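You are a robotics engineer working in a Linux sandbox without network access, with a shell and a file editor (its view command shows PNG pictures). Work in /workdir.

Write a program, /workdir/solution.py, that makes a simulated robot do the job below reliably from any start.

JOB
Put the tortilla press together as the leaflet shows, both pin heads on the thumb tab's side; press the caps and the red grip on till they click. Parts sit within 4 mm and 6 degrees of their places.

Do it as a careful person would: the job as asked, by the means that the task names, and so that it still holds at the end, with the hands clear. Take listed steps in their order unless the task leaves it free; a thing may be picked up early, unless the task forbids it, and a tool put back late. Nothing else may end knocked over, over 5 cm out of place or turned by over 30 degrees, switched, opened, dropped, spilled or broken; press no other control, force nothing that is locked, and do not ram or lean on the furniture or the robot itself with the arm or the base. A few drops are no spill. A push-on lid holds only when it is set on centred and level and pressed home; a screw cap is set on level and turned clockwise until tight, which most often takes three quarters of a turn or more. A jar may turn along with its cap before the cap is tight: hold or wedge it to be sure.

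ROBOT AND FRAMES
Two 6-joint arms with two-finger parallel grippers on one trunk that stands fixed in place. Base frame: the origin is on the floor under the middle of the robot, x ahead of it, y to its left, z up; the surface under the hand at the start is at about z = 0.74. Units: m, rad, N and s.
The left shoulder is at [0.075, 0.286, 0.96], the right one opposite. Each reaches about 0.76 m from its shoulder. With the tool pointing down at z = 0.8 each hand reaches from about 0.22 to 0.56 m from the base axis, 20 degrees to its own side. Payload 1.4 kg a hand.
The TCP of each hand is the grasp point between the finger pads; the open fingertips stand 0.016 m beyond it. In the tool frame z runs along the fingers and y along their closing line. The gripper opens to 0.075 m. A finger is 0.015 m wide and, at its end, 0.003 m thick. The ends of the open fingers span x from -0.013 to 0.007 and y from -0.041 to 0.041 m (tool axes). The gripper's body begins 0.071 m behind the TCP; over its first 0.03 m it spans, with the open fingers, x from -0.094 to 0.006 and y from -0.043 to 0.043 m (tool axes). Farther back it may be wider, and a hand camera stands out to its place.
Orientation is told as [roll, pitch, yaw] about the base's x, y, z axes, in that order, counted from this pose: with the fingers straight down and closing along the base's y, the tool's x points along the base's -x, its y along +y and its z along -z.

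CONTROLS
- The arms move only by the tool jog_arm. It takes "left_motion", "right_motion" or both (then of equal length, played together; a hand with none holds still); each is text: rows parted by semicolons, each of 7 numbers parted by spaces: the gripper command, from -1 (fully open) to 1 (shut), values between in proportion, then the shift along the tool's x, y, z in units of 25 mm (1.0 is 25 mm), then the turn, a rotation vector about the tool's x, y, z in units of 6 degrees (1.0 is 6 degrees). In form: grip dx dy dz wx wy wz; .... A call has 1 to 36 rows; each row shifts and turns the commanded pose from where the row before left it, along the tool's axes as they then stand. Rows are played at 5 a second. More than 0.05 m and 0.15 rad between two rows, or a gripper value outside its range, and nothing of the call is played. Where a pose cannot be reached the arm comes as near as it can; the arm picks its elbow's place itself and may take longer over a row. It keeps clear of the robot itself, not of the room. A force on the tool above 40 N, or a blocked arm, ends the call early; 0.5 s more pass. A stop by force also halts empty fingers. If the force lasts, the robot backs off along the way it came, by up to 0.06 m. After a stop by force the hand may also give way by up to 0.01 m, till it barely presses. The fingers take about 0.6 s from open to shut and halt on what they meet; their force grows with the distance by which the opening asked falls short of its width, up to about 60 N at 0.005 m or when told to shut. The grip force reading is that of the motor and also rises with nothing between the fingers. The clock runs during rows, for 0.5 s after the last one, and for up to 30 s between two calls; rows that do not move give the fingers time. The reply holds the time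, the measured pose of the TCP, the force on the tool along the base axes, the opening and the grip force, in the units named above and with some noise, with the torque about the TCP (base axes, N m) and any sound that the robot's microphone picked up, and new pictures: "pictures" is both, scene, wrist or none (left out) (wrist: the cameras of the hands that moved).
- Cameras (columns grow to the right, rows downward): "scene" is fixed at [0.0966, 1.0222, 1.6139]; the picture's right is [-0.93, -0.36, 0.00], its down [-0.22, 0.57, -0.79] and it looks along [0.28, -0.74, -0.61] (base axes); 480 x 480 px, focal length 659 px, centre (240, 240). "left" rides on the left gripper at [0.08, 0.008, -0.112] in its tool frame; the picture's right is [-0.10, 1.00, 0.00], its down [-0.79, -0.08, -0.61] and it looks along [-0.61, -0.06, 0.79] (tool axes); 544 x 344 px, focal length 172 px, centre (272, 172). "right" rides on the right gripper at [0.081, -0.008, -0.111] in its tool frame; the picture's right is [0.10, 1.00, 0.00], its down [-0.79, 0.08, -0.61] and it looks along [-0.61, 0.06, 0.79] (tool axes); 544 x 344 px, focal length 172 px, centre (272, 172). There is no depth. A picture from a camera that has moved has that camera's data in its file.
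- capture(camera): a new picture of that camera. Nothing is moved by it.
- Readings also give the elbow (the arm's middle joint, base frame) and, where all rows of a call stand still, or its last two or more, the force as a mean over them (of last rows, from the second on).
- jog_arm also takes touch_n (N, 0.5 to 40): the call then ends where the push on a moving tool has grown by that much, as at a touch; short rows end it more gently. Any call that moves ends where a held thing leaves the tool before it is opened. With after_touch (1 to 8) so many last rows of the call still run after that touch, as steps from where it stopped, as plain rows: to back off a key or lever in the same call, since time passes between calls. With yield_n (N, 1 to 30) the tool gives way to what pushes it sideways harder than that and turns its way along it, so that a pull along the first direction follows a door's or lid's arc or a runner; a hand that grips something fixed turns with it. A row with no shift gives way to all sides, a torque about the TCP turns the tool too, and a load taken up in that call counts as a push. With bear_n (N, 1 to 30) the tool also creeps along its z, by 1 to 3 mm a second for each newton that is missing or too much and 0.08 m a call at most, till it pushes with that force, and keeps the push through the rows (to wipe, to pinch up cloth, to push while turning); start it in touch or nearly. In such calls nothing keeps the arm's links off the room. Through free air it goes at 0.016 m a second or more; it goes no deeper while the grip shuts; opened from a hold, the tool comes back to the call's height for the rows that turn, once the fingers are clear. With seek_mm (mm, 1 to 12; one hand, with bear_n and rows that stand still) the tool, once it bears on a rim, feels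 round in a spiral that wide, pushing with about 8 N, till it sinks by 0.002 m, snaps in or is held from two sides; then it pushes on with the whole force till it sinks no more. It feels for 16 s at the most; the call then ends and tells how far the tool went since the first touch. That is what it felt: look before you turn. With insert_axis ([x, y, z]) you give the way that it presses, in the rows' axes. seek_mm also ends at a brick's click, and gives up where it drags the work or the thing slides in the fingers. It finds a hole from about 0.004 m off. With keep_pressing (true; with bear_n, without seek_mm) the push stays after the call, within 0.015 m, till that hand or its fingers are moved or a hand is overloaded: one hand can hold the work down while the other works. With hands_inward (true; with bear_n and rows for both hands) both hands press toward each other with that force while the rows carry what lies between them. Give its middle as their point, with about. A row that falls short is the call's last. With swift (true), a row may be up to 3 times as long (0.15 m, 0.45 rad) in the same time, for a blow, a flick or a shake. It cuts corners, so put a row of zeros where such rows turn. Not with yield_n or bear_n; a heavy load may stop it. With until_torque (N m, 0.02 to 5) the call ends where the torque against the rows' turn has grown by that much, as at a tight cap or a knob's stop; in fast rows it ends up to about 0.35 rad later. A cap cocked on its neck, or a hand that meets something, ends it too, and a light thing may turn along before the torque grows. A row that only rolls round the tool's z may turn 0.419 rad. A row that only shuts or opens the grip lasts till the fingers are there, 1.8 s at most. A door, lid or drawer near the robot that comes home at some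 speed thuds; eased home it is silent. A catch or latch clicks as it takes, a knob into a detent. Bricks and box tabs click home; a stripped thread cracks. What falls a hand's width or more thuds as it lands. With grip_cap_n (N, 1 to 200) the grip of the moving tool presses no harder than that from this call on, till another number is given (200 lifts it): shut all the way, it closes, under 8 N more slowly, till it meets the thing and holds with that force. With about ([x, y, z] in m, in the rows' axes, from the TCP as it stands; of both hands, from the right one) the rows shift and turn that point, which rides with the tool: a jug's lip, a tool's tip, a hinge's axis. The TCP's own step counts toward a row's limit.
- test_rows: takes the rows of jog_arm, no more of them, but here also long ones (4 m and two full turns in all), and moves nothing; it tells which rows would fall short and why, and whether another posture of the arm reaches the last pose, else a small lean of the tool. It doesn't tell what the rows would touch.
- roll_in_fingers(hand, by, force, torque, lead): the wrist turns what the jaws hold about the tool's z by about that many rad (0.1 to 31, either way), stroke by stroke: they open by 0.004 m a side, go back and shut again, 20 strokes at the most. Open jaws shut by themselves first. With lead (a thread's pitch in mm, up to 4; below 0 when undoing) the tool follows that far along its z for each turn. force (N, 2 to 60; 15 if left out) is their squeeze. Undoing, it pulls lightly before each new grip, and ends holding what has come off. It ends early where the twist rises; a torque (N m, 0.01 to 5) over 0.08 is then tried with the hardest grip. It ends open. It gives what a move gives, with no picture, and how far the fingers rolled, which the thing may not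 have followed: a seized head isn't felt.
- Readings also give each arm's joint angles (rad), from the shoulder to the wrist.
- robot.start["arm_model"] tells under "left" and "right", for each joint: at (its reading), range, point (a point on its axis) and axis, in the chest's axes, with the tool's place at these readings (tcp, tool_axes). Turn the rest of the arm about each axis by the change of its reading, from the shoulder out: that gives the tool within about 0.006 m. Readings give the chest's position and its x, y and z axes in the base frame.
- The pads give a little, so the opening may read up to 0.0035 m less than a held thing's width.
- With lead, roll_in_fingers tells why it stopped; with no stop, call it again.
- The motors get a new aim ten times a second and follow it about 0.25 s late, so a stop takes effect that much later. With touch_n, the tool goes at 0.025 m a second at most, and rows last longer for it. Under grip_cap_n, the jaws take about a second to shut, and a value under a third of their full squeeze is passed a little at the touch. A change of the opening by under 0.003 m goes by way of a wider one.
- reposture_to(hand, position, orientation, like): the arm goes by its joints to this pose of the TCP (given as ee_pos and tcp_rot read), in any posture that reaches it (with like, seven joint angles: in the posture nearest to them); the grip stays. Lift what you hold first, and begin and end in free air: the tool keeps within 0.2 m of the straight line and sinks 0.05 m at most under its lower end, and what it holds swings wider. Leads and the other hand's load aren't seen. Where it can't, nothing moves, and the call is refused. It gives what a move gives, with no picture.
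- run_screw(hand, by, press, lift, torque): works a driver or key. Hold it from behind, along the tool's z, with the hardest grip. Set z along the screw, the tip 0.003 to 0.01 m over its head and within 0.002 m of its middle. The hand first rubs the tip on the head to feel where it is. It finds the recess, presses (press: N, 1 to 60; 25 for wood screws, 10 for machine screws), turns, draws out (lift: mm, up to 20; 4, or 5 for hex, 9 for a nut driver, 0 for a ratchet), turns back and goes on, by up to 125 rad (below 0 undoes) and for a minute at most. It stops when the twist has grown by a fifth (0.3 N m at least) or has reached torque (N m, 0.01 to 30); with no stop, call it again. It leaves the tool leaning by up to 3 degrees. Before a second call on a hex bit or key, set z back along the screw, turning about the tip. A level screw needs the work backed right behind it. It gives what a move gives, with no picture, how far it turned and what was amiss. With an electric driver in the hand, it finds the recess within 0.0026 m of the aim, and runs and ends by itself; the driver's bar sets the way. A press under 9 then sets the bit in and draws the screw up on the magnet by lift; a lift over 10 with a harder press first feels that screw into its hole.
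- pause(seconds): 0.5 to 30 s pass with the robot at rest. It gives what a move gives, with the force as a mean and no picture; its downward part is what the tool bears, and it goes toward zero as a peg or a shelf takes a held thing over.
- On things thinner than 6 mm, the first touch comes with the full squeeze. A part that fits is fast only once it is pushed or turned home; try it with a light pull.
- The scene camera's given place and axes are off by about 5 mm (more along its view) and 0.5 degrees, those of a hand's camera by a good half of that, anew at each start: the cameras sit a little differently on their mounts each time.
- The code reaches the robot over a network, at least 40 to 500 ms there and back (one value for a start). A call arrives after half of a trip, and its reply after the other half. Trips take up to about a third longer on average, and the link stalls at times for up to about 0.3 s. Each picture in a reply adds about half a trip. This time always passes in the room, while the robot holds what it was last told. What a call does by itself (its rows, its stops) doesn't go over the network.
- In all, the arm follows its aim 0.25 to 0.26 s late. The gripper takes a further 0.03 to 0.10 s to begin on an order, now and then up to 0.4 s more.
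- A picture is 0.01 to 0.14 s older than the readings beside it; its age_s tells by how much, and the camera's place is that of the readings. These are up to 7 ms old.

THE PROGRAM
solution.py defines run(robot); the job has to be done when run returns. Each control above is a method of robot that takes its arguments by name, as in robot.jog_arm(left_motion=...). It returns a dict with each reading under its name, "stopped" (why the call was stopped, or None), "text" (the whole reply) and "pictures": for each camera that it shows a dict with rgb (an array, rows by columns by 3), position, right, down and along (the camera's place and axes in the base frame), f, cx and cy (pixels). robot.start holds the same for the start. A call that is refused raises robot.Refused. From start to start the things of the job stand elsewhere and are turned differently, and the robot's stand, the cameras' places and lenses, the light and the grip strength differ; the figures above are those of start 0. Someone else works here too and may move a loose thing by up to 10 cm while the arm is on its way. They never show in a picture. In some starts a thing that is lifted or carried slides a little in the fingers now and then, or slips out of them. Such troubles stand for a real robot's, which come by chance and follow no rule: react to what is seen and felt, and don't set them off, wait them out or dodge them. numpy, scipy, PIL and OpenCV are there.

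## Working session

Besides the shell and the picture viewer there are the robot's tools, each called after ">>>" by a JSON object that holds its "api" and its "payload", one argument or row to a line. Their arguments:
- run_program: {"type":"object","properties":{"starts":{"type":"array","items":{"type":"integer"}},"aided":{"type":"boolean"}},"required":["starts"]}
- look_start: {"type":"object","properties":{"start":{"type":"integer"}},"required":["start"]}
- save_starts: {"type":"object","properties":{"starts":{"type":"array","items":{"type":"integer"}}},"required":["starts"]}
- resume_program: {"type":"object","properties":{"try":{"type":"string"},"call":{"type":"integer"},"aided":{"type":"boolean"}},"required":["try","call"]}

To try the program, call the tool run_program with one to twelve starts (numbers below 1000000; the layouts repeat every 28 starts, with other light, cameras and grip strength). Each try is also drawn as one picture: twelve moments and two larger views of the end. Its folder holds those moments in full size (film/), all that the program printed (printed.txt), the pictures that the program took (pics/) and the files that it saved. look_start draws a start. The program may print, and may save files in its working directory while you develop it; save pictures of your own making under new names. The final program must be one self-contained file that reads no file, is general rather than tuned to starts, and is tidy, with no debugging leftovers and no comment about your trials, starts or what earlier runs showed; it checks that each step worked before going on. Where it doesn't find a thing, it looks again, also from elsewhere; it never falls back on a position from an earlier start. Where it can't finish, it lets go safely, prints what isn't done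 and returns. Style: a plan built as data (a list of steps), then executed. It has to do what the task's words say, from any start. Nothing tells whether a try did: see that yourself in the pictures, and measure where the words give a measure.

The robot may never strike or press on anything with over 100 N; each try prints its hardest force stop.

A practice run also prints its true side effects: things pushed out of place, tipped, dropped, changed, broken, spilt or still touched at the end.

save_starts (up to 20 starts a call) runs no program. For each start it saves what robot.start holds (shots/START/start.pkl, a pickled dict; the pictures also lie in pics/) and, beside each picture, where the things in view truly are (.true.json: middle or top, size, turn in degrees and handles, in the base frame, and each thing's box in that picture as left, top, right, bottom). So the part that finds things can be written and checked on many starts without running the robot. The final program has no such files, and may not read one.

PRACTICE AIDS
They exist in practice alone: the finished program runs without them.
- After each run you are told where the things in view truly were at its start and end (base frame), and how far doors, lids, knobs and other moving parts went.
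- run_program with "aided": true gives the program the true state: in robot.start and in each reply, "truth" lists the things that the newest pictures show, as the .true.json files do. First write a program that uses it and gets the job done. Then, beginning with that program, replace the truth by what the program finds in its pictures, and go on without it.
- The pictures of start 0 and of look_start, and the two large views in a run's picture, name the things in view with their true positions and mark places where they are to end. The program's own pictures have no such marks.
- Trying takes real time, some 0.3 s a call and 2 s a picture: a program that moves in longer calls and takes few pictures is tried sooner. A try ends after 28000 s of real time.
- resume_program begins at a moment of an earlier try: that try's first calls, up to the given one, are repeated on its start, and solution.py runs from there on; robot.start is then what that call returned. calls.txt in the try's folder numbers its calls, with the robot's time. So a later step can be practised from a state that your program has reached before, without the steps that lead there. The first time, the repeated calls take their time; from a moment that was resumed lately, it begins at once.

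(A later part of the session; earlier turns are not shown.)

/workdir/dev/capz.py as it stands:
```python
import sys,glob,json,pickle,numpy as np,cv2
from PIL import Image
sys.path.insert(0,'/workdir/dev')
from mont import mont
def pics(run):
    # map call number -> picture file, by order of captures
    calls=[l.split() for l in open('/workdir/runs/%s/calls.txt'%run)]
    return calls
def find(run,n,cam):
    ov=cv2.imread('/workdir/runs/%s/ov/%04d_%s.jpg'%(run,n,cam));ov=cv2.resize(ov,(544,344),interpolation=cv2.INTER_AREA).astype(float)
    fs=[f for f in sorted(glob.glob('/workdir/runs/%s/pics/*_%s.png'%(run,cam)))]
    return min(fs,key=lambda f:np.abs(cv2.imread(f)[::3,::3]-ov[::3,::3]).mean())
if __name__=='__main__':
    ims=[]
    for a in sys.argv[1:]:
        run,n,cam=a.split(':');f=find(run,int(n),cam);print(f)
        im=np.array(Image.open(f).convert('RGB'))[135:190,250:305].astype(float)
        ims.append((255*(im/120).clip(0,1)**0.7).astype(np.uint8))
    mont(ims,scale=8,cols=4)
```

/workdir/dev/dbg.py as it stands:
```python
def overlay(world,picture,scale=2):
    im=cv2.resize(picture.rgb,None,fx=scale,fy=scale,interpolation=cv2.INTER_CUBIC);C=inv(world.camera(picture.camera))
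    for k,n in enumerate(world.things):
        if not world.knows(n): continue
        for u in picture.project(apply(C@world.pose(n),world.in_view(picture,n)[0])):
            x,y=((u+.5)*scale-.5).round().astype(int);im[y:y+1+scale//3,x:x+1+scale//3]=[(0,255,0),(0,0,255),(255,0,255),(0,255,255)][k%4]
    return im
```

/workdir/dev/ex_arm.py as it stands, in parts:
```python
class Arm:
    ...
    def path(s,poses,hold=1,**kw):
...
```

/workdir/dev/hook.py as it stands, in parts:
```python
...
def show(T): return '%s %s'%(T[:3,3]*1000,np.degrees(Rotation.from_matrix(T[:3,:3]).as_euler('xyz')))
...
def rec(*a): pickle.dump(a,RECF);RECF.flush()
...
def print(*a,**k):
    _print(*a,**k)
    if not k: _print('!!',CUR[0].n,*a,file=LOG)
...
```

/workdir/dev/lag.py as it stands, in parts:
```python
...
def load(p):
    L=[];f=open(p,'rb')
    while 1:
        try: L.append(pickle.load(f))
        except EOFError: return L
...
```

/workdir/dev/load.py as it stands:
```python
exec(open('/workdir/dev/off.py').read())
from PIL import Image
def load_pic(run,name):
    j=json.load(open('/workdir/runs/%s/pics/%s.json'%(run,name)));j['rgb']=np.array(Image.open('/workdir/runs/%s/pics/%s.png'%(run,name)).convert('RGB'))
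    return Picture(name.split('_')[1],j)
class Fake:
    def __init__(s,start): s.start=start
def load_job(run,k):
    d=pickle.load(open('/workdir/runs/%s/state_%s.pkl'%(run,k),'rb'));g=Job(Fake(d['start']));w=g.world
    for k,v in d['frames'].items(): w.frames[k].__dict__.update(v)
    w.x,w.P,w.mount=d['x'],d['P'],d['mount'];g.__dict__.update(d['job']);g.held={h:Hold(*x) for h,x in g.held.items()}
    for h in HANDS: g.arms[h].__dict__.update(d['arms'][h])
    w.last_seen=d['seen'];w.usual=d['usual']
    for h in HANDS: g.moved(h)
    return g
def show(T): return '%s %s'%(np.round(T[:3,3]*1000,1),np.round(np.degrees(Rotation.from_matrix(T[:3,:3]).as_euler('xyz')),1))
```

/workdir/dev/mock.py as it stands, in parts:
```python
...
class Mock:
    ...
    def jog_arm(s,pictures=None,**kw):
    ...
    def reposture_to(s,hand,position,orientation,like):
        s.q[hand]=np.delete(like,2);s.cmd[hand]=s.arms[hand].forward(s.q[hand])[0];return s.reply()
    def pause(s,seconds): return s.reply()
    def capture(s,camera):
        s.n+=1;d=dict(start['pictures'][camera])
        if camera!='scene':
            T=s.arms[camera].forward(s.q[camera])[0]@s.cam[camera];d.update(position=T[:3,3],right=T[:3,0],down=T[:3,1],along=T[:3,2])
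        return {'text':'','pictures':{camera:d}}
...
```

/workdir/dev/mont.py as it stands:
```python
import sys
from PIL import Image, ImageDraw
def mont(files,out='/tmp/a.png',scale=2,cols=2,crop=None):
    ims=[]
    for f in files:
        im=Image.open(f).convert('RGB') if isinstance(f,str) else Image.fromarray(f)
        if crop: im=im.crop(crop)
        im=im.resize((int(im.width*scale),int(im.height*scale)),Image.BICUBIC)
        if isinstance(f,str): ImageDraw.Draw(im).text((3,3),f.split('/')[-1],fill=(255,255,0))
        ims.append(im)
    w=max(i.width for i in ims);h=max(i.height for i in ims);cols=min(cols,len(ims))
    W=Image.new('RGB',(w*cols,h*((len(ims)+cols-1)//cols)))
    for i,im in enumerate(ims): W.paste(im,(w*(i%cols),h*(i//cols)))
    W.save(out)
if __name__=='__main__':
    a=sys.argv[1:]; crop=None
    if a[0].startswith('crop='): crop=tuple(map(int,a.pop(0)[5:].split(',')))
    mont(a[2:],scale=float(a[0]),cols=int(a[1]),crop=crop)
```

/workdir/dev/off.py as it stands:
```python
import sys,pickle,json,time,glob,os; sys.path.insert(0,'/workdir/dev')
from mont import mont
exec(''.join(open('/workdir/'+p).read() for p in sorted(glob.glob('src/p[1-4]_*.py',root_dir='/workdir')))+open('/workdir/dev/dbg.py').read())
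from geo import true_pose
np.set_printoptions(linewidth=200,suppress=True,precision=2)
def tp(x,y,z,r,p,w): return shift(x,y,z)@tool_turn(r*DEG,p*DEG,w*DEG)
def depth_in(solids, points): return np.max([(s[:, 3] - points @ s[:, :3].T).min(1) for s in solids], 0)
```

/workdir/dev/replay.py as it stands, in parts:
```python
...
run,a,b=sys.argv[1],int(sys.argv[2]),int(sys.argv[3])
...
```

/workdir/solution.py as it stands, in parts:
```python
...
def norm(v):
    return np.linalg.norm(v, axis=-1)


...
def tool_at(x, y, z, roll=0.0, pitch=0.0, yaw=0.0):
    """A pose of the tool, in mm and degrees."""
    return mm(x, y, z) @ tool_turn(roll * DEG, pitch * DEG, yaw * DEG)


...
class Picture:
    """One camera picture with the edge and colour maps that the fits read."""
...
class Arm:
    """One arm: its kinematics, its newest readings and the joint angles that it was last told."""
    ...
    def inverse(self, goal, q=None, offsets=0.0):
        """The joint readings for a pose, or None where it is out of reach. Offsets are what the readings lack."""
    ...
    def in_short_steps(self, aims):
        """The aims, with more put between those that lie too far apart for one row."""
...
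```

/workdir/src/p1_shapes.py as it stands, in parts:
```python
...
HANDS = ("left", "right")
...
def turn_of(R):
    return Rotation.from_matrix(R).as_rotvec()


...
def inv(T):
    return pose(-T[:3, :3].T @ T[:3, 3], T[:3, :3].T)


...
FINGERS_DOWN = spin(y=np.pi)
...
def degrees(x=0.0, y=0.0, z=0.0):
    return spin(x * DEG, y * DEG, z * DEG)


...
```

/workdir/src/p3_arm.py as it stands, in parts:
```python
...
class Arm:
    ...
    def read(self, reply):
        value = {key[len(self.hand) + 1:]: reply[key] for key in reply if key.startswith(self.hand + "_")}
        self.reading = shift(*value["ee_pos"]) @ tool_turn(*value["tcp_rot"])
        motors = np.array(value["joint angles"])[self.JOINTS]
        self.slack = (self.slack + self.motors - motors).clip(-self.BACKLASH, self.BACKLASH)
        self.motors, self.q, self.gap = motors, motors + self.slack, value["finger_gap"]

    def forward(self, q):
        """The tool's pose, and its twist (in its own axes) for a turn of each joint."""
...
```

View /tmp/b.png

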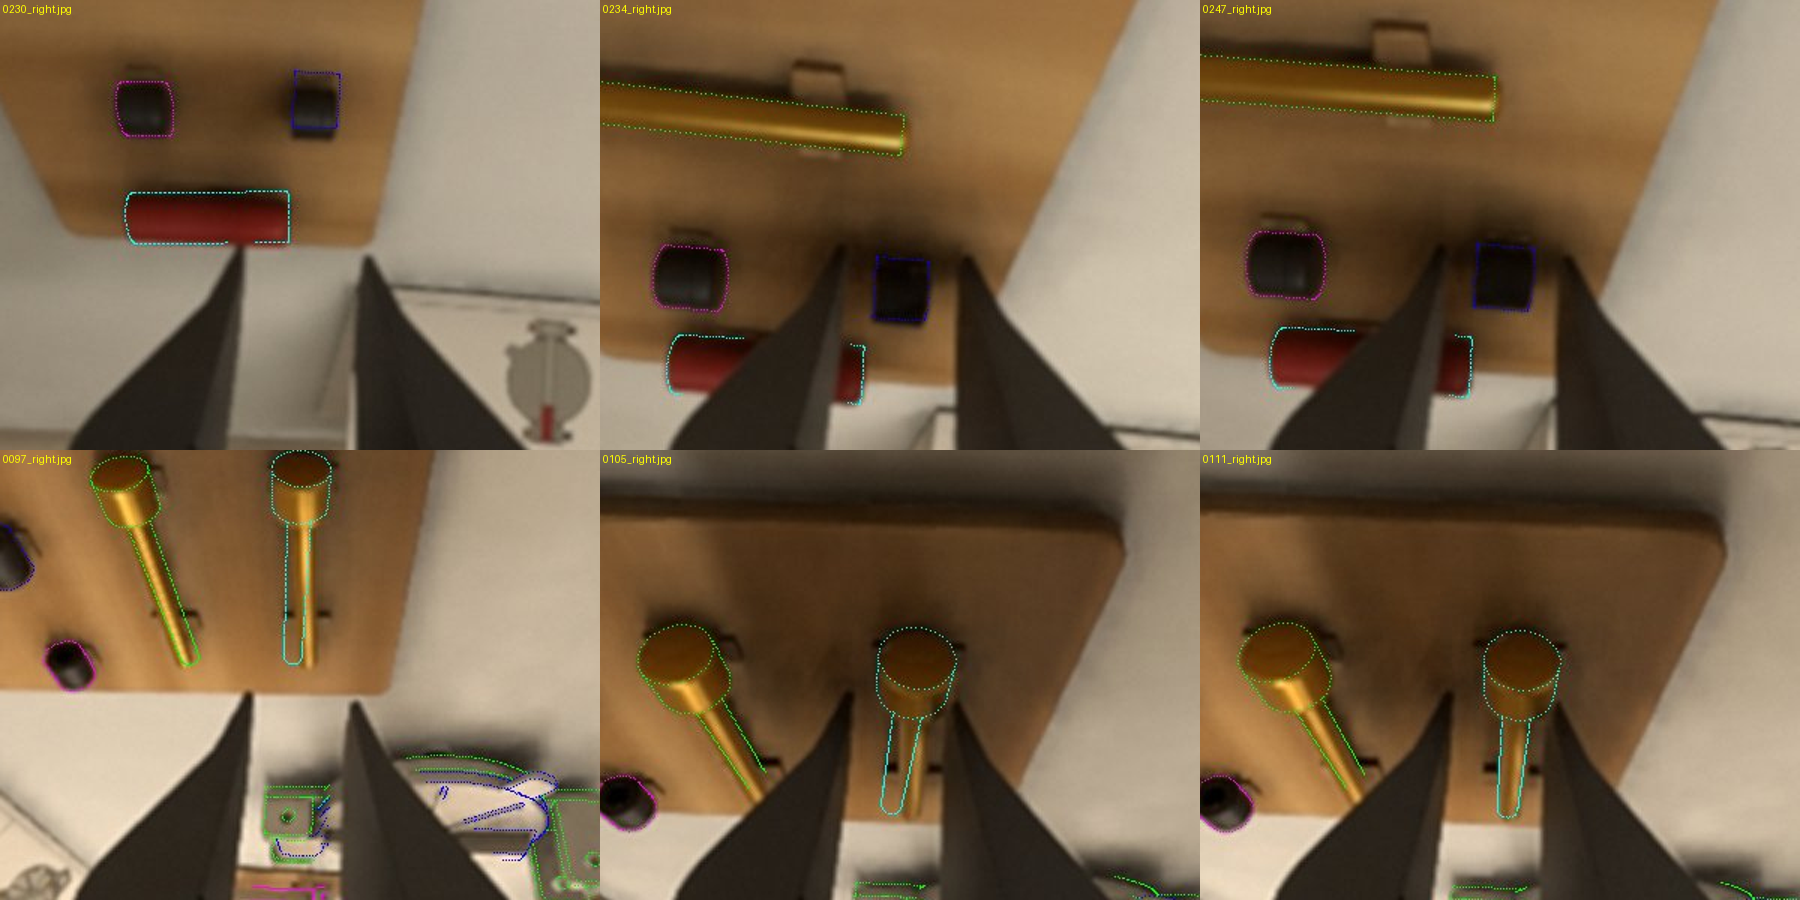

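View /tmp/a.png

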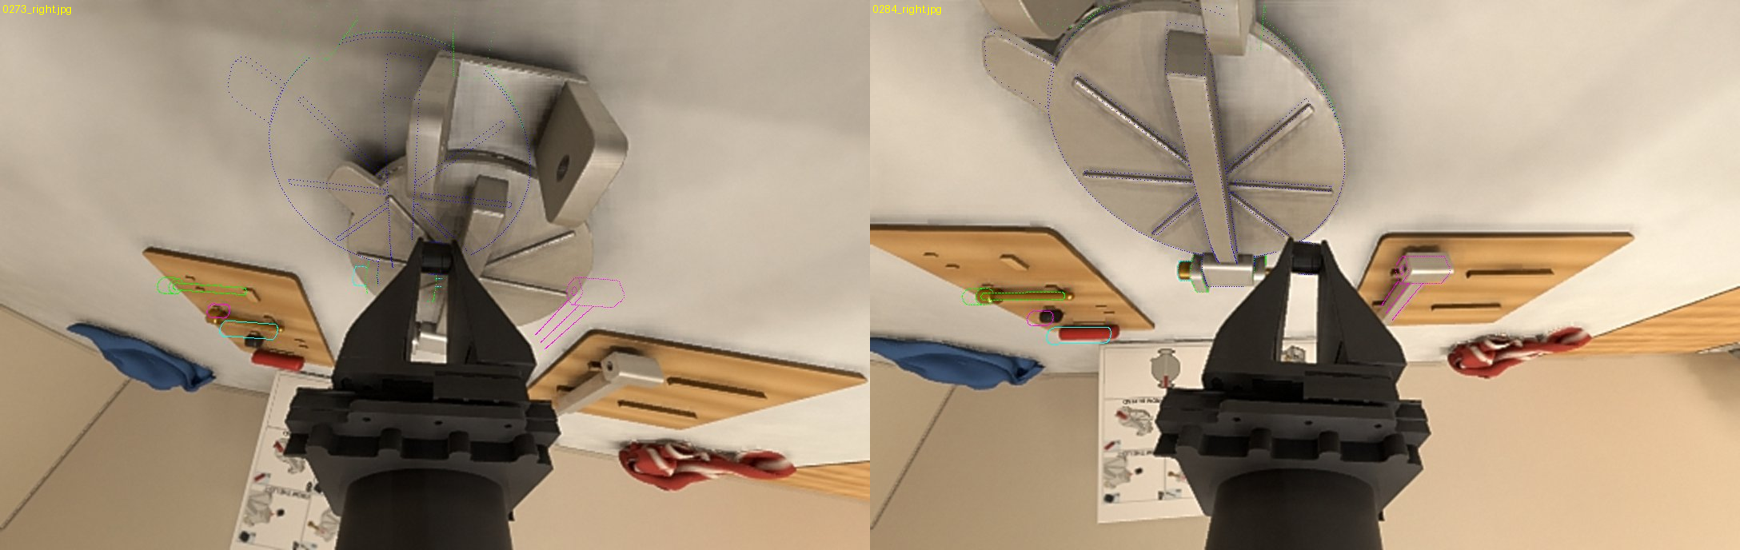

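```bash
cd /workdir && cat > dev/corr.py <<'E'
exec(open('/workdir/dev/load.py').read())
import sys,glob
def recs(d):
    f=open(d+'/rec.pkl','rb');R=[]
    while True:
        try: R.append(pickle.load(f))
        except Exception: return R
if __name__=='__main__':
  np.set_printoptions(linewidth=200,suppress=True,precision=1)
  d='/workdir/runs/'+sys.argv[1];a,b=int(sys.argv[2]),int(sys.argv[3]);rd={};q={}
  for r in recs(d):
    if r[0]=='play': rd[r[2]]=r[7];q[r[2]]=r[6]
    elif a<=r[1]<=b:
        for h in r[2]:
            if h in rd: T=r[3][h];print(r[1],h,rd[h][:3,3]*1000,'corr',(T[:3,3]-rd[h][:3,3])*1000,np.degrees(turn_of(T[:3,:3]@rd[h][:3,:3].T)),'q',np.degrees(q[h]))
  for k in (1,2,3,4,5):
    g=load_job(sys.argv[1],k);w=g.world
    print(k,*[(h,np.degrees(w.x[w.frames[h+' joints'].slot]),np.degrees(np.sqrt(np.diag(w.P)[w.frames[h+' joints'].slot]))) for h in HANDS])
E
OMP_NUM_THREADS=1 python3 dev/corr.py 040_start2013 0 300 | grep -v left | awk 'NR<12 || NR%4==0 || $1>250' | cut -c1-170; OMP_NUM_THREADS=1 python3 dev/corr.py 040_start2013 0 0
```

```text
6 right [ 457.2 -216.7  965.9] corr [12.9  0.5  8.1] [ 0.6 -8.3  1.5] q [11.3 30.8 67.5 71.6 91.2 11.2]
6 right [ 457.2 -216.7  965.9] corr [ 7.3 -0.5  9. ] [ 0.6 -8.2  1. ] q [11.3 30.8 67.5 71.6 91.2 11.2]
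6 right [ 457.2 -216.7  965.9] corr [ 7.3 -0.4  9. ] [ 0.6 -8.2  1. ] q [11.3 30.8 67.5 71.6 91.2 11.2]
6 right [ 457.2 -216.7  965.9] corr [ 7.  -0.6  9. ] [ 0.6 -8.2  1. ] q [11.3 30.8 67.5 71.6 91.2 11.2]
6 right [ 457.2 -216.7  965.9] corr [ 7.1 -0.6  8.9] [ 0.6 -8.2  1. ] q [11.3 30.8 67.5 71.6 91.2 11.2]
13 right [403.4 -17.3 864. ] corr [9.9 5.2 2.6] [ 3.8 -7.3  0.7] q [37.3 54.2 51.8 75.3 93.2 35.2]
60 right [ 470.5 -132.7  807.6] corr [9.2 8.7 9.5] [ 2.2 -7.7  0.7] q [22.5 43.2 84.1 40.4 97.1 21.8]
63 right [ 470.5 -132.7  807.6] corr [7.8 9.4 9. ] [ 2.2 -7.9  0.6] q [22.5 43.2 84.1 40.4 97.1 21.8]
66 right [ 470.5 -132.7  807.6] corr [7.3 9.4 8.7] [ 2.1 -8.   0.4] q [22.5 43.2 84.1 40.4 97.1 21.8]
71 right [ 470.5 -132.7  807.6] corr [6.9 9.  8.2] [ 2.2 -7.9  0.5] q [22.5 43.2 84.1 40.4 97.1 21.8]
75 right [ 470.5 -132.7  807.6] corr [6.7 9.  7.8] [ 2.1 -8.   0.4] q [22.5 43.2 84.1 40.4 97.1 21.8]
78 right [ 470.5 -132.7  807.6] corr [6.7 9.  7.5] [ 2.1 -7.9  0.4] q [22.5 43.2 84.1 40.4 97.1 21.8]
91 right [ 470.5 -132.7  807.6] corr [5.9 7.8 7. ] [ 2.1 -7.8  0.4] q [22.5 43.2 84.1 40.4 97.1 21.8]
111 right [ 470.5 -132.7  807.6] corr [4.9 7.  6.2] [ 2.  -7.8  0.2] q [22.5 43.2 84.1 40.4 97.1 21.8]
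127 right [ 445.9 -227.7  780.6] corr [10.  -1.2  7.4] [ 0.1 -7.6  0.7] q [  5.6  42.6  92.8  48.8  64.3 -83.9]
148 right [ 450.1 -228.9  762.3] corr [11.1  2.6  5.3] [ 0.2 -7.9  1.3] q [  5.5  46.6  90.3  48.6  63.9 -84.1]
165 right [437.2 -93.2 769.1] corr [8.8 7.4 8.8] [ 1.8 -8.6  1.3] q [ 23.2  48.   86.   42.8  62.5 -63.7]
181 right [439.4 -82.6 769.6] corr [9.  6.9 8.7] [ 2.  -8.5  1.2] q [ 24.3  48.7  84.5  42.5  63.  -62.1]
198 right [439.7 -61.9 767.8] corr [7.6 8.8 8.6] [ 2.3 -8.3  1.1] q [ 26.7  50.4  81.6  42.4  63.  -59.1]
214 right [439.8 -48.3 768.1] corr [7.  9.  8.3] [ 2.6 -8.2  1.1] q [ 28.2  51.6  79.4  42.9  63.5 -57.9]
229 right [439.  -84.3 764.3] corr [6.9 7.9 9.9] [ 1.5 -8.6  1. ] q [ 19.3  46.7  93.5  31.3  49.8 -63.4]
245 right [440.2 -52.  764.7] corr [ 5.8  8.9 10.9] [ 1.9 -8.3  0.8] q [ 23.2  48.4  90.2  29.8  50.6 -58.8]
257 right [ 549.5 -171.1  819.7] corr [10.5 13.4  8.9] [ 1.1 -6.5  1. ] q [15.  59.8 50.4 58.  94.7 15.6]
259 right [ 567.  -168.   787.2] corr [ 7.9 13.1  9.1] [ 1.1 -6.8  0.6] q [15.  64.8 48.4 53.1 95.2 16. ]
261 right [ 565.1 -170.3  779.1] corr [ 6.9 12.5  8.8] [ 1.2 -6.9  0.5] q [14.9 66.1 47.4 53.8 94.9 15.8]
263 right [ 566.7 -170.   758.8] corr [ 6.  12.1  8.9] [ 1.4 -7.1  0.4] q [14.9 68.9 46.5 52.2 94.9 15.6]
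265 right [ 567.9 -167.8  756.9] corr [ 4.4 10.   8.9] [ 1.6 -7.3  0.6] q [14.9 70.3 44.4 53.3 95.1 15.6]
267 right [ 570.3 -166.9  757.3] corr [2.5 9.5 8.5] [ 1.6 -7.5  0.9] q [14.9 71.2 42.5 54.2 95.2 15.8]
271 right [ 575.4 -165.8  820.1] corr [4.2 9.7 9.6] [ 1.6 -7.7  0.8] q [14.9 69.3 32.1 65.4 95.2 15.9]
273 right [345.6  23.3 824.8] corr [ 0.5 15.6  3. ] [ 4.9 -5.2  1. ] q [ 48.7  44.6  77.3  54.3 101.9  47.4]
284 right [351.8  51.4 817.4] corr [ 1.3 25.9 11.2] [ 6.2 -4.6  2.6] q [ 50.3  46.4  75.7  49.9 102.2  50.9]
286 right [369.5  48.3 785.4] corr [-0.9 27.2 10.7] [ 5.9 -5.4  3. ] q [ 49.   49.9  77.1  43.7 103.   51.1]
288 right [369.7  49.  776. ] corr [-0.5 26.1 10.3] [ 5.7 -5.8  2.9] q [ 48.7  51.3  76.7  43.  102.2  50.2]
292 right [367.7  52.1 866.7] corr [-0.5 24.5 10.9] [ 6.  -5.6  2.6] q [ 48.7  45.3  66.4  59.4 101.6  50.1]
1 ('left', array([-0.3,  0.1, -0.4,  0.8, -1.3,  0. ]), array([0.5, 1.1, 1.7, 1.3, 0.8, 1.1])) ('right', array([ 0.1, -3.8,  3.1, -5.5,  0.6, -0.8]), array([0.5, 1.1, 1.5, 1.2, 0.8, 1.1]))
2 ('left', array([-1.6,  1. , -1.5,  1.1, -2. , -1.3]), array([0.4, 0.6, 0.9, 0.6, 0.4, 0.6])) ('right', array([ 1. , -2.8,  3.1, -7.1,  0.7, -0.4]), array([0.4, 0.7, 1.1, 0.8, 0.4, 0.6]))
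3 ('left', array([-1. ,  0.8, -1.3,  1. , -2. , -1.2]), array([0.4, 0.7, 1. , 0.7, 0.5, 0.8])) ('right', array([ 0.8, -3.9,  4.3, -6.9,  0.8,  0.1]), array([0.4, 0.9, 1.4, 1. , 0.6, 0.8]))
4 ('left', array([-1.4,  1. , -1.5,  1.1, -2. , -1.4]), array([0.4, 0.6, 0.9, 0.7, 0.5, 0.7])) ('right', array([ 0.9, -3.7,  4.1, -7.5,  0.8, -0.2]), array([0.4, 0.7, 1.2, 0.8, 0.5, 0.7]))
5 ('left', array([-1.9,  1. , -1.5,  1.1, -2. , -1.2]), array([0.3, 0.5, 0.7, 0.6, 0.4, 0.5])) ('right', array([ 1.3, -2.7,  2.9, -7.3,  0.5, -0.7]), array([0.3, 0.6, 0.9, 0.7, 0.4, 0.5]))
```

```bash
cd /workdir && python3 - <<'E'
import sys;sys.path.insert(0,'dev')
from capz import *
for n in (271,273,284):
    f=find('040_start2013',n,'right');print(f,open(f[:-3]+'json').read().replace('\n','').replace('  ',''))
E
sed -n 268,276p runs/040_start2013/calls.txt; python3 - <<'E'
import pickle,numpy as np
np.set_printoptions(linewidth=200,suppress=True,precision=1)
f=open('/workdir/runs/040_start2013/rec.pkl','rb')
while True:
    try:r=pickle.load(f)
    except Exception: break
    if r[0]=='play' and 262<=r[1]<=283 and r[2]=='right':
        print(r[1],'aim0',np.degrees(r[3]),'q0',np.degrees(r[4]),'aim',np.degrees(r[5][-1]),'q',np.degrees(r[6]),len(r[5]))
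    if r[0]=='look' and r[1] in (271,273): print(r[1],r[3]['right'][:3,3]*1000,r[3]['far cap'][:3,3]*1000)
E
```

```text
/workdir/runs/040_start2013/pics/306_right.png {"position": [0.4712, -0.168, 0.91], "right": [-0.065, 0.9969, -0.0451], "down": [0.6133, 0.0756, 0.7862], "along": [0.7872, 0.0235, -0.6163], "f": 171.7, "cx": 272.0, "cy": 172.0, "age_s": 0.038}
/workdir/runs/040_start2013/pics/309_right.png {"position": [0.2451, 0.0237, 0.917], "right": [-0.1039, 0.9886, -0.109], "down": [0.6495, 0.1504, 0.7453], "along": [0.7532, 0.0066, -0.6577], "f": 171.7, "cx": 272.0, "cy": 172.0, "age_s": 0.044}
/workdir/runs/040_start2013/pics/321_right.png {"position": [0.2465, 0.0489, 0.9055], "right": [-0.0691, 0.9965, -0.0472], "down": [0.612, 0.0796, 0.7868], "along": [0.7878, 0.0255, -0.6153], "f": 171.7, "cx": 272.0, "cy": 172.0, "age_s": 0.035}
268 324.0 s jog_arm
269 325.8 s jog_arm
270 328.1 s jog_arm
271 328.2 s capture
272 334.0 s jog_arm
273 334.0 s capture
274 336.4 s jog_arm
275 338.2 s jog_arm
276 345.1 s jog_arm
262 aim0 [14.3 67.5 46.6 54.3 94.2 15.2] q0 [14.9 66.1 47.4 53.8 94.9 15.8] aim [14.5 70.6 45.5 51.7 94.2 15.1] q [14.9 68.9 46.5 52.2 94.9 15.6] 5
264 aim0 [14.5 70.6 45.5 51.7 94.2 15.1] q0 [14.9 68.9 46.5 52.2 94.9 15.6] aim [15.  71.7 43.4 53.6 95.4 16.1] q [14.9 70.3 44.4 53.3 95.1 15.6] 4
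266 aim0 [15.  71.7 43.4 53.6 95.4 16.1] q0 [14.9 70.3 44.4 53.3 95.1 15.6] aim [15.2 73.1 40.5 55.5 95.7 16.5] q [14.9 71.2 42.5 54.2 95.2 15.8] 4
268 aim0 [15.2 73.1 40.5 55.5 95.7 16.5] q0 [14.9 71.2 42.5 54.2 95.2 15.8] aim [15.2 73.1 40.5 55.5 95.7 16.5] q [14.9 71.2 42.3 54.3 95.2 15.9] 4
269 aim0 [15.2 73.1 40.5 55.5 95.7 16.5] q0 [14.9 71.2 42.3 54.3 95.2 15.9] aim [14.9 71.2 42.3 54.3 95.2 15.9] q [14.9 70.9 43.2 53.9 95.2 15.9] 6
270 aim0 [14.9 71.2 42.3 54.3 95.2 15.9] q0 [14.9 70.9 43.2 53.9 95.2 15.9] aim [14.9 67.3 33.3 65.9 95.1 16. ] q [14.9 69.3 32.1 65.4 95.2 15.9] 9
271 [ 579.6 -156.1  829.7] [ 585.4 -163.6  822.4]
272 aim0 [14.9 67.3 33.3 65.9 95.1 16. ] q0 [14.9 69.3 32.1 65.4 95.2 15.9] aim [ 49.2  46.5  76.1  48.8 101.8  48.6] q [ 48.7  44.6  77.3  54.3 101.9  47.4] 25
273 [346.1  38.9 827.8] [351.6  31.5 820. ]
275 aim0 [ 49.2  46.5  76.1  48.8 101.8  48.6] q0 [ 48.7  46.5  76.5  49.7 102.3  48. ] aim [ 49.3  40.6  67.1  61.2 101.9  48.8] q [ 48.7  42.   68.   60.5 102.3  48. ] 6
276 aim0 [ 49.3  40.6  67.1  61.2 101.9  48.8] q0 [ 48.7  42.   68.   60.5 102.3  48. ] aim [-29.5  -1.  114.8  58.5  80.7 -27.6] q [-29.1  -0.2 113.6  58.4  81.4 -27.3] 31
283 aim0 [-29.5  -1.  114.8  58.5  80.7 -27.6] q0 [-29.2  -0.2 113.7  58.4  81.4 -27.3] aim [ 50.6  47.6  76.2  49.  102.7  51.5] q [ 50.3  46.4  75.7  49.9 102.2  50.9] 35
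```

```bash
cd /workdir && cat dev/replay.py; cat > /tmp/t.py <<'E'
exec(open('/workdir/dev/corr.py').read().split('if __name__')[0])
np.set_printoptions(linewidth=200,suppress=True,precision=1)
g=load_job('040_start2013',4);a=g.arms['right']
for r in recs('/workdir/runs/040_start2013'):
    if r[0]=='play' and r[1] in(270,272):
        print(show(a.forward(r[3])[0]))
        for q in r[5]: print(np.degrees(q),show(a.forward(q)[0]@inv(FINGERS_DOWN)))
print(np.degrees(a.low),np.degrees(a.high))
E
OMP_NUM_THREADS=1 python3 /tmp/t.py; cat runs/040_start2013/pics/309_right.true.json | head -c 1500
```

```text
# usage: python3 dev/replay.py RUNDIR from to  -> solution.py that replays the plays of calls from+1..to and prints truth
import sys,glob
run,a,b=sys.argv[1],int(sys.argv[2]),int(sys.argv[3])
s=''.join(open(p).read() for p in sorted(glob.glob('/workdir/src/p[1-3]_*.py')))
s+='''
import pickle,glob
def run(robot):
    R='/workdir/runs/%s/';A,B=%d,%d
    d=pickle.load(open(sorted(glob.glob(R+'state_*.pkl'))[-1],'rb'))
    arms={h:Arm(d['start'],h) for h in HANDS}
    f=open(R+'rec.pkl','rb');recs=[]
    try:
        while 1: recs.append(pickle.load(f))
    except EOFError: pass
    def truth(o,tag):
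        print(tag,'L',np.round(np.array(o['left_ee_pos'])*1000,1),np.round(np.degrees(o['left_tcp_rot']),1),'R',np.round(np.array(o['right_ee_pos'])*1000,1),np.round(np.degrees(o['right_tcp_rot']),1))
        for t in o.get('truth',[]):
            if any(k in str(t.get('name')) for k in ('cap','pin','base')): print('    ',{k:v for k,v in t.items() if k not in('box','size')})
    grips={'left':1.0,'right':1-8/75}
    o=robot.jog_arm(left_motion='1 0 0 0 0 0 0',pictures='both');truth(o,'start')
    for r in recs:
        if r[0]=='play' and A<r[1]<=B:
            _,n,h,a0,q0,aims,q1,rd,gap=r
            arm=arms[h];arm.aim=a0;arm.grip=grips[h]
            o=robot.jog_arm(**{h+'_motion':arm.rows(arm.in_short_steps(list(aims)))},pictures='both' if h=='left' else 'none')
            print(n,h,'lead',np.round((aims[-1]-q1)*1000),[l for l in o['text'].split('\\n') if l and not l.startswith(('time_s','left_','right_','chest','truth'))][:3])
            if h=='left': truth(o,n)
'''%(run,a,b)
open('/workdir/solution.py','w').write(s)
[ 571.1 -167.6  758. ] [-178.4   13.1  178.6]
[14.9 69.5 41.  56.  95.2 15.9] [ 575.7 -166.3  779.1] [ -1.3 -14.4  -1.5]
[14.9 69.  40.2 57.3 95.2 15.9] [ 575.5 -166.4  786.7] [ -1.2 -14.4  -1.5]
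[14.9 68.6 39.4 58.6 95.2 15.9] [ 575.3 -166.4  794.2] [ -1.2 -14.4  -1.5]
[14.9 68.2 38.4 59.9 95.2 15.9] [ 575.  -166.4  801.8] [ -1.2 -14.4  -1.5]
[14.9 67.9 37.3 61.3 95.2 15.9] [ 574.7 -166.4  809.3] [ -1.2 -14.4  -1.5]
[14.9 67.6 36.1 62.8 95.2 15.9] [ 574.3 -166.4  816.8] [ -1.2 -14.4  -1.5]
[14.9 67.4 34.8 64.3 95.1 16. ] [ 573.9 -166.4  824.3] [ -1.2 -14.4  -1.5]
[14.9 67.3 33.3 65.9 95.1 16. ] [ 573.5 -166.4  831.7] [ -1.1 -14.4  -1.6]
[14.9 67.3 33.3 65.9 95.1 16. ] [ 573.5 -166.4  831.7] [ -1.1 -14.4  -1.6]
[ 573.5 -166.4  831.7] [-178.9   14.4  178.4]
[14.9 70.  30.3 68.5 95.1 16. ] [ 568.  -167.8  820.7] [ -1.8 -12.1  -1.4]
[14.9 70.9 26.4 71.6 95.1 16. ] [ 568.1 -167.7  830.8] [ -1.8 -12.1  -1.4]
[17.2 67.  29.1 69.8 96.2 18.3] [ 568.6 -147.5  852.9] [ -1.4 -15.3  -1.7]
[19.1 65.5 31.5 69.1 96.6 20.1] [ 560.8 -131.4  855.2] [ -1.3 -15.3  -1.6]
[20.9 64.  33.9 68.4 96.9 21.9] [ 552.3 -115.6  857.4] [ -1.2 -15.3  -1.6]
[22.8 62.5 36.3 67.7 97.2 23.7] [ 543.1 -100.4  859.6] [ -1.1 -15.3  -1.5]
[24.7 61.  38.7 66.9 97.6 25.5] [533.3 -85.6 861.6] [ -1.  -15.3  -1.5]
[26.6 59.5 41.1 66.2 97.9 27.3] [522.9 -71.4 863.6] [ -0.9 -15.3  -1.4]
[28.5 58.  43.5 65.5 98.2 29.1] [512.  -57.7 865.4] [ -0.8 -15.3  -1.4]
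[30.4 56.6 45.9 64.8 98.6 30.8] [500.5 -44.6 867.2] [ -0.7 -15.4  -1.3]
[32.3 55.1 48.3 64.  98.9 32.6] [488.5 -32.1 868.9] [ -0.6 -15.4  -1.3]
[34.2 53.6 50.7 63.3 99.2 34.4] [476.  -20.2 870.5] [ -0.5 -15.4  -1.2]
[36.1 52.1 53.1 62.6 99.6 36.2] [463.1  -9.  871.9] [ -0.3 -15.5  -1.1]
[38.  50.6 55.5 61.9 99.9 38. ] [449.8   1.5 873.3] [ -0.2 -15.6  -1.1]
[ 39.8  49.1  57.8  61.2 100.2  39.8] [436.2  11.4 874.5] [ -0.1 -15.7  -1. ]
[ 41.7  47.6  60.2  60.4 100.6  41.6] [422.2  20.6 875.7] [  0.  -15.7  -1. ]
[ 43.6  46.1  62.6  59.7 100.9  43.4] [407.9  29.  876.7] [  0.2 -15.8  -0.9]
[ 45.5  44.6  65.   59.  101.3  45.2] [393.4  36.7 877.6] [  0.3 -15.9  -0.9]
[ 47.4  43.1  67.4  58.3 101.6  47. ] [378.6  43.7 878.4] [  0.4 -16.   -0.8]
[ 49.3  41.6  69.8  57.6 101.9  48.8] [363.7  50.  879.1] [  0.6 -16.2  -0.7]
[ 49.3  44.5  71.6  55.3 101.9  48.7] [361.3  46.6 849.3] [ -1.3 -14.6  -0.2]
[ 49.2  45.1  73.2  53.1 101.9  48.7] [361.2  46.2 837.9] [ -1.3 -14.6  -0.2]
[ 49.2  45.8  74.7  50.9 101.9  48.6] [361.   45.8 826.5] [ -1.3 -14.6  -0.2]
[ 49.2  46.5  76.1  48.8 101.8  48.6] [360.8  45.5 815.1] [ -1.3 -14.6  -0.2]
[ 49.2  46.5  76.1  48.8 101.8  48.6] [360.8  45.5 815.1] [ -1.3 -14.6  -0.2]
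[-142.3  -82.3   22.1  -84.6    7.7 -114.6] [169.6 114.6 171.6  84.6 174.6 114.6]cat: runs/040_start2013/pics/309_right.true.json: No such file or directory
```

```bash
cd /workdir && python3 - <<'E'
import glob
s=''.join(open(p).read() for p in sorted(glob.glob('/workdir/src/p[1-3]_*.py')))
s+='''
import pickle,glob
def run(robot):
    R='/workdir/runs/040_start2013/'
    d=pickle.load(open(R+'state_4.pkl','rb'))
    arm=Arm(d['start'],'right')
    f=open(R+'rec.pkl','rb');recs=[]
    try:
        while 1: recs.append(pickle.load(f))
    except EOFError: pass
    def truth(o,tag):
        print(tag,o.get('time_s'),o.get('right_ee_pos'),o.get('right_ft_force'),o.get('right_joint angles'),[(p['position'],p.get('age_s')) for k,p in o['pictures'].items() if k=='right'],[t['centre'] for t in o.get('truth',[]) if 'cap' in t['name']])
    r=[r for r in recs if r[0]=='play' and r[1]==272][0]
    _,n,h,a0,q0,aims,q1,rd,gap=r
    arm.aim=a0;arm.grip=1.0
    rows=arm.rows(arm.in_short_steps(list(aims)));print(rows.replace(';','\\n')[-400:])
    o=robot.jog_arm(right_motion=rows,pictures='both');truth(o,'jog');print([l for l in o['text'].split('\\n') if not l.startswith(('left','truth'))][:12])
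    for k in range(4):
        truth(robot.capture(camera='right'),'cap')
    truth(robot.jog_arm(right_motion='1 0 0 0 0 0 0',pictures='both'),'still')
'''
open('/workdir/solution.py','w').write(s)
E
```

```text
(no output)
```

>>> {"api": "resume_program", "payload": {
  "try": "040_start2013",
  "call": 271,
  "aided": true
}}

```text
start 2013: the program ran to its end; ended at 335 s after 6 calls; force stops 0; side effects: press cap0 is still touched; picture: runs/041_start2013/film.png
truly, at the start (base frame, m): press base middle [0.515, -0.002, 0.775], turned -88.0 degrees; press lid middle [0.54, 0.324, 0.769], turned -89.0 degrees; press lever middle [0.531, 0.202, 0.767], turned -89.0 degrees; brass pin middle [0.45, -0.209, 0.757], turned -180.0 degrees; brass pin middle [0.505, -0.209, 0.757], turned -180.0 degrees; lever grip middle [0.612, -0.205, 0.759], turned -180.0 degrees; pin cap middle [0.559, -0.162, 0.757], turned 180.0 degrees; pin cap middle [0.559, -0.222, 0.757], turned 180.0 degrees; pin board middle [0.525, -0.205, 0.746], turned -90.0 degrees; lid board middle [0.531, 0.287, 0.748], turned -89.0 degrees
truly, at the end (base frame, m): press base middle [0.34, 0.017, 0.775], turned -91.0 degrees; press lid middle [0.355, 0.015, 0.773], turned -91.0 degrees; press lever middle [0.531, 0.202, 0.767], turned -89.0 degrees; brass pin middle [0.437, 0.016, 0.77], turned 179.0 degrees; brass pin middle [0.506, -0.21, 0.757], turned -2.0 degrees; lever grip middle [0.613, -0.208, 0.759], turned 180.0 degrees; pin cap middle [0.346, 0.054, 0.813], turned -14.0 degrees; pin cap middle [0.56, -0.224, 0.757], turned 1.0 degrees; lid board middle [0.531, 0.287, 0.748], turned -89.0 degrees; pin board middle [0.525, -0.206, 0.746],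 turned -91.0 degrees
0.3001 -0.1940 -0.0258 -0.0167 -0.0095
1.0000 0.5621 0.2716 -0.1920 -0.0270 -0.0179 -0.0095
1.0000 0.5689 0.2430 -0.1896 -0.0283 -0.0189 -0.0095
1.0000 0.4242 -0.1461 1.1147 0.2910 0.2606 -0.0871
1.0000 0.1182 -0.0077 0.4405 -0.0010 0.0032 -0.0037
1.0000 0.1210 -0.0057 0.4402 -0.0006 0.0019 -0.0022
1.0000 0.1238 -0.0037 0.4399 -0.0002 0.0007 -0.0008
1.0000 0.0000 0.0000 0.0000 0.0000 0.0000 0.0000
jog 333.8 [0.3441, 0.025, 0.8316] [-3.9, -5.2, 8.2] [0.853, 0.766, 0.0, 1.342, 0.965, 1.768, 0.838] [(array([0.244 , 0.0249, 0.9259]), 0.042)] [[0.308, 0.005, 0.796], [0.56, -0.224, 0.757]]
['time_s: 333.8', 'right_ee_pos: [0.3441, 0.025, 0.8316]', 'right_tcp_rot: [-0.08, -0.192, 0.017]', 'right_ft_force: [-3.9, -5.2, 8.2]', 'right_torque: [0.07, 0.1, 0.06]', 'right_finger_gap: 0.0153', 'right_grasp_force: 58.2', 'right_joint angles: [0.853, 0.766, 0.0, 1.342, 0.965, 1.768, 0.838]', 'right_elbow: [0.1925, -0.1488, 1.1494]', "right joints allow a turn about the tool's z of: [1.222, -2.967]", 'chest position: [0.0, -0.0002, 0.96]', 'chest axes: [[1.0, 0.0, 0.0002], [0.0, 1.0, 0.0001], [-0.0002, -0.0001, 1.0]]']
cap None None None None [(array([0.2428, 0.0234, 0.924 ]), 0.028)] [[0.309, 0.007, 0.796], [0.56, -0.224, 0.757]]
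cap None None None None [(array([0.2436, 0.0238, 0.9221]), 0.031)] [[0.311, 0.009, 0.796], [0.56, -0.224, 0.757]]
cap None None None None [(array([0.2447, 0.025 , 0.9198]), 0.044)] [[0.315, 0.014, 0.796], [0.56, -0.224, 0.757]]
cap None None None None [(array([0.2467, 0.0274, 0.9161]), 0.034)] [[0.32, 0.02, 0.796], [0.56, -0.224, 0.757]]
still 335.0 [0.3552, 0.0378, 0.8184] [-3.5, -5.2, 0.8] [0.853, 0.789, 0.0, 1.353, 0.867, 1.768, 0.838] [(array([0.2514, 0.0332, 0.9084]), 0.02)] [[0.345, 0.052, 0.811], [0.56, -0.224, 0.757]]
```

```bash
cd /workdir && python3 - <<'E'
s=open('/workdir/solution.py').read()
i=s.index("    rows=arm.rows(")
s=s[:i]+'''    rows=arm.rows(arm.in_short_steps(list(aims))).split(';')
    for a,b in ((0,2),(2,3),(3,8),(8,14),(14,20)):
        truth(robot.jog_arm(right_motion=';'.join(rows[a:b]),pictures='both'),'jog %d'%b)
    truth(robot.jog_arm(right_motion='1 0 0 0 0 0 0',pictures='both'),'still')
    truth(robot.jog_arm(right_motion=';'.join(rows[20:21]),pictures='both'),'21')
    truth(robot.jog_arm(right_motion=';'.join(rows[21:]),pictures='both'),'end')
'''
open('/workdir/solution.py','w').write(s)
E
```

```text
(no output)
```

>>> {"api": "resume_program", "payload": {
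  "try": "040_start2013",
  "call": 271,
  "aided": true
}}

```text
start 2013: the program ran to its end; ended at 340 s after 8 calls; force stops 0; side effects: press cap0 is still touched; picture: runs/042_start2013/film.png
truly, at the start (base frame, m): press base middle [0.515, -0.002, 0.775], turned -88.0 degrees; press lid middle [0.54, 0.324, 0.769], turned -89.0 degrees; press lever middle [0.531, 0.202, 0.767], turned -89.0 degrees; brass pin middle [0.45, -0.209, 0.757], turned -180.0 degrees; brass pin middle [0.505, -0.209, 0.757], turned -180.0 degrees; lever grip middle [0.612, -0.205, 0.759], turned -180.0 degrees; pin cap middle [0.559, -0.162, 0.757], turned 180.0 degrees; pin cap middle [0.559, -0.222, 0.757], turned 180.0 degrees; pin board middle [0.525, -0.205, 0.746], turned -90.0 degrees; lid board middle [0.531, 0.287, 0.748], turned -89.0 degrees
truly, at the end (base frame, m): press base middle [0.34, 0.017, 0.775], turned -91.0 degrees; press lid middle [0.354, 0.015, 0.773], turned -91.0 degrees; press lever middle [0.531, 0.202, 0.767], turned -89.0 degrees; brass pin middle [0.437, 0.016, 0.77], turned 179.0 degrees; brass pin middle [0.506, -0.21, 0.757], turned -2.0 degrees; lever grip middle [0.613, -0.208, 0.759], turned 180.0 degrees; pin cap middle [0.356, 0.068, 0.815], turned -23.0 degrees; pin cap middle [0.56, -0.224, 0.757], turned 1.0 degrees; lid board middle [0.531, 0.287, 0.748], turned -89.0 degrees; pin board middle [0.525, -0.206, 0.746], turned -91.0 degrees
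jog 2 329.2 [0.5687, -0.1682, 0.8202] [-2.2, 0.3, -1.4] [0.26, 1.267, 0.0, 0.443, 1.246, 1.662, 0.278] [(array([ 0.4677, -0.1697,  0.9134]), 0.03)] [[0.566, -0.162, 0.834], [0.56, -0.224, 0.757]]
jog 3 330.2 [0.5714, -0.1476, 0.8494] [8.2, 3.3, 0.9] [0.295, 1.216, 0.0, 0.429, 1.253, 1.667, 0.302] [(array([ 0.465 , -0.1515,  0.9364]), 0.022)] [[0.562, -0.144, 0.867], [0.56, -0.224, 0.757]]
jog 8 332.5 [0.5288, -0.0697, 0.8706] [-8.8, -4.2, -1.6] [0.461, 1.016, 0.0, 0.735, 1.122, 1.7, 0.466] [(array([ 0.4194, -0.0754,  0.9538]), 0.032)] [[0.471, -0.088, 0.818], [0.56, -0.224, 0.757]]
jog 14 334.8 [0.4434, -0.0054, 0.8504] [-3.7, -2.0, -1.4] [0.654, 0.908, 0.0, 1.011, 1.059, 1.726, 0.644] [(array([ 0.3406, -0.01  ,  0.9418]), 0.041)] [[0.4, -0.023, 0.807], [0.56, -0.224, 0.757]]
jog 20 336.6 [0.3596, 0.0412, 0.8525] [5.2, 3.6, 0.1] [0.843, 0.771, 0.0, 1.246, 0.986, 1.74, 0.805] [(array([0.2577, 0.0326, 0.9441]), 0.029)] [[0.339, 0.043, 0.83], [0.56, -0.224, 0.757]]
still 337.4 [0.3549, 0.0366, 0.8461] [-0.2, -0.6, -2.8] [0.845, 0.768, 0.0, 1.276, 0.979, 1.742, 0.815] [(array([0.2541, 0.0302, 0.9393]), 0.035)] [[0.35, 0.059, 0.846], [0.56, -0.224, 0.757]]
21 338.3 [0.3612, 0.0442, 0.8483] [1.3, -0.3, 1.6] [0.846, 0.768, 0.0, 1.269, 0.948, 1.747, 0.815] [(array([0.2577, 0.0351, 0.9381]), 0.051)] [[0.357, 0.068, 0.85], [0.56, -0.224, 0.757]]
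end 339.7 [0.36, 0.0434, 0.8127] [0.0, -0.1, 2.4] [0.848, 0.805, 0.0, 1.351, 0.829, 1.747, 0.815] [(array([0.2562, 0.0345, 0.9024]), 0.031)] [[0.356, 0.067, 0.815], [0.56, -0.224, 0.757]]
```

```bash
cd /workdir && python3 - <<'E'
s=open('/workdir/solution.py').read()
i=s.index("    rows=arm.rows(")
s=s[:i]+'''    def go(A,tag):
        truth(robot.jog_arm(right_motion=arm.rows(arm.in_short_steps(list(A))),pictures='wrist'),tag);arm.aim=A[-1]
    def truth(o,tag):
        c=[t for t in o.get('truth',[]) if 'cap' in t['name']];p=np.array(o['right_ee_pos']);c=min(c,key=lambda t:norm(p-t['centre']))
        print(tag,o['time_s'],'err',np.round((c['centre']-p)*1000),c['yaw'],'F',o['right_ft_force'],'lag',np.round((arm.aim*0+A_[0]-np.array(o['right_joint angles'])[Arm.JOINTS])*1000),o['right_grasp_force'])
    A_=[0]
    def go(A,tag):
        A_[0]=A[-1];truth(robot.jog_arm(right_motion=arm.rows(arm.in_short_steps(list(A))),pictures='wrist'),tag);arm.aim=A[-1]
    go(aims[:3],'3')
    for k in range(2):
        go(aims[3:8],'8');go(aims[7:8],' 8');go(aims[7:8],' 8');go(aims[8:14],'14');go(aims[13:14]*np.ones((5,1)),' 14')
        go(aims[2:13][::-1],'back');go(aims[2:3],' 3')
'''
open('/workdir/solution.py','w').write(s)
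E
```

```text
(no output)
```

>>> {"api": "resume_program", "payload": {
  "try": "040_start2013",
  "call": 271,
  "aided": true
}}

```text
start 2013: the program ran to its end; ended at 350 s after 15 calls; force stops 0; side effects: press cap0 is still touched; picture: runs/043_start2013/film.png
truly, at the start (base frame, m): press base middle [0.515, -0.002, 0.775], turned -88.0 degrees; press lid middle [0.54, 0.324, 0.769], turned -89.0 degrees; press lever middle [0.531, 0.202, 0.767], turned -89.0 degrees; brass pin middle [0.45, -0.209, 0.757], turned -180.0 degrees; brass pin middle [0.505, -0.209, 0.757], turned -180.0 degrees; lever grip middle [0.612, -0.205, 0.759], turned -180.0 degrees; pin cap middle [0.559, -0.162, 0.757], turned 180.0 degrees; pin cap middle [0.559, -0.222, 0.757], turned 180.0 degrees; pin board middle [0.525, -0.205, 0.746], turned -90.0 degrees; lid board middle [0.531, 0.287, 0.748], turned -89.0 degrees
truly, at the end (base frame, m): press base middle [0.34, 0.017, 0.775], turned -91.0 degrees; press lid middle [0.354, 0.015, 0.773], turned -91.0 degrees; press lever middle [0.531, 0.202, 0.767], turned -89.0 degrees; brass pin middle [0.437, 0.016, 0.77], turned 179.0 degrees; brass pin middle [0.506, -0.21, 0.757], turned -2.0 degrees; lever grip middle [0.613, -0.208, 0.759], turned 180.0 degrees; pin cap middle [0.582, -0.134, 0.884], turned -38.0 degrees; pin cap middle [0.56, -0.224, 0.757], turned 1.0 degrees; pin board middle [0.525, -0.206, 0.746], turned -91.0 degrees; tortilla press leaflet middle [0.805, -0.043, 0.873], turned -90.0 degrees; lid board middle [0.531, 0.287, 0.748], turned -89.0 degrees; blue napkin middle [0.771, -0.497, 0.756], its own corners [[0.82, -0.481, 0.741], [0.792, -0.409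, 0.757], [0.704, -0.571, 0.743], [0.81, -0.578, 0.742]], 29% lying open
3 329.4 err [-10.   2.   6.] -14.0 F [7.0, 2.9, -0.1] lag [ 12. -44.  41. -21.  13.  19.] 58.6
8 331.0 err [-45. -12. -39.] -1.0 F [6.3, 3.8, 0.1] lag [  7. -22.  15.  13.  13.  20.] 58.1
 8 331.8 err [-34.  -7. -31.] -3.0 F [-5.2, -3.8, -1.1] lag [  5.   2. -18.   6.  13.  12.] 57.7
 8 332.6 err [-13.   4.  -8.] -12.0 F [-6.3, -3.5, -1.5] lag [  5.   2. -20.   6.  13.  12.] 58.3
14 334.4 err [-11.  10. -10.] -11.0 F [5.7, 5.5, 0.5] lag [  4. -39.  12.  -2.  11.  16.] 57.8
 14 336.0 err [-3. 16.  1.] -15.0 F [0.4, -0.2, -1.5] lag [  2. -32. -15.   0.   6.   8.] 57.9
back 338.8 err [28. 17. 54.] -66.0 F [-4.9, -0.3, -0.9] lag [ -4.   0.  17. -37. -13. -18.] 57.8
 3 339.6 err [34. 20. 72.] -96.0 F [8.3, 4.1, 1.3] lag [ -0. -41.  45. -47.  -9.  -7.] 58.1
8 341.2 err [-17.   3.  -2.] -18.0 F [6.1, 2.8, 0.1] lag [  7. -19.   7.  16.  11.  22.] 57.9
 8 342.0 err [-20.   1. -15.] -9.0 F [-7.6, -5.2, -2.1] lag [  7.  25. -30.  23.  11.  13.] 58.4
 8 342.8 err [-6.  8.  1.] -19.0 F [-8.0, -5.5, -1.4] lag [  7.  23. -21.  11.   9.  13.] 58.4
14 344.6 err [-10.  11.  -9.] -9.0 F [6.1, 4.6, -0.8] lag [  4. -37.   3.   1.  11.  18.] 57.6
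 14 346.2 err [-2. 17.  1.] -14.0 F [0.1, -0.2, -2.8] lag [  2. -32. -13.   1.   7.   8.] 58.0
back 349.0 err [26. 17. 52.] -52.0 F [-3.0, -0.8, -0.7] lag [ -4.   8. -18. -19. -13. -16.] 57.8
 3 349.8 err [17. 14. 40.] -41.0 F [7.8, 4.0, 1.1] lag [ -2. -13.  -2.  -4.  -9.  -7.] 57.3
```

```bash
cd /workdir && cat > dev/swing.py <<'E'
import glob,sys
s=''.join(open(p).read() for p in sorted(glob.glob('/workdir/src/p[1-3]_*.py')))
s+='''
import pickle,time
def run(robot):
    d=pickle.load(open('/workdir/runs/%s/state_4.pkl','rb'))
    arm=Arm(d['start'],'right');arm.grip=1.0
    def err(o):
        p=Picture('right',o['pictures']['right']).given_pose@arm.tool_in_camera
        c=min([t for t in o.get('truth',[]) if 'cap' in t['name']],key=lambda t:norm(p[:3,3]-t['centre']))
        return ' '.join('%%d'%%v for v in np.round((c['centre']-p[:3,3])*1000))
    def at(x,y,z,pitch): return arm.inverse(tool_at(x,y,z,0,pitch,0))
    def repo(q):
        T=arm.forward(q)[0];o=Rotation.from_matrix((T@inv(FINGERS_DOWN))[:3,:3]).as_euler('xyz')
        robot.reposture_to(hand='right',position=T[:3,3].tolist(),orientation=o.tolist(),like=np.insert(q,2,0).tolist());arm.aim=q
        robot.pause(seconds=5);print('at',np.round(np.degrees(q)),err(robot.capture(camera='right')))
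    def go(q,n):
        A=[arm.aim+(q-arm.aim)*(k+1)/n for k in range(n)];a0=arm.aim
        o=robot.jog_arm(right_motion=arm.rows(A),pictures='wrist');arm.aim=q;out=[err(o)]
        for k in range(4):
            robot.pause(seconds=0.5+0.5*(k>1));out.append(err(robot.capture(camera='right')))
        print('J4 %%.0f->%%.0f in %%d rows:'%%(np.degrees(a0[2]),np.degrees(q[2]),n),' | '.join(out))
%s
'''%(sys.argv[1],open(sys.argv[2]).read())
open('/workdir/solution.py','w').write(s)
E
cat > /tmp/body.py <<'E'
    repo(at(340,-170,900,-15))
    go(at(420,-170,900,-15),5);go(at(340,-170,900,-15),5)
    repo(at(440,-170,900,-15))
    go(at(510,-170,900,-15),4);go(at(440,-170,900,-15),4)
    go(at(510,-170,900,-15),4)
    go(at(550,-170,880,-15),3);go(at(510,-170,900,-15),3)
    go(at(550,-170,880,-15),15);go(at(510,-170,900,-15),15)
    repo(at(540,-170,880,-35))
    go(at(600,-170,880,-35),3);go(at(540,-170,880,-35),3)
E
python3 dev/swing.py 040_start2013 /tmp/body.py
```

```text
(no output)
```

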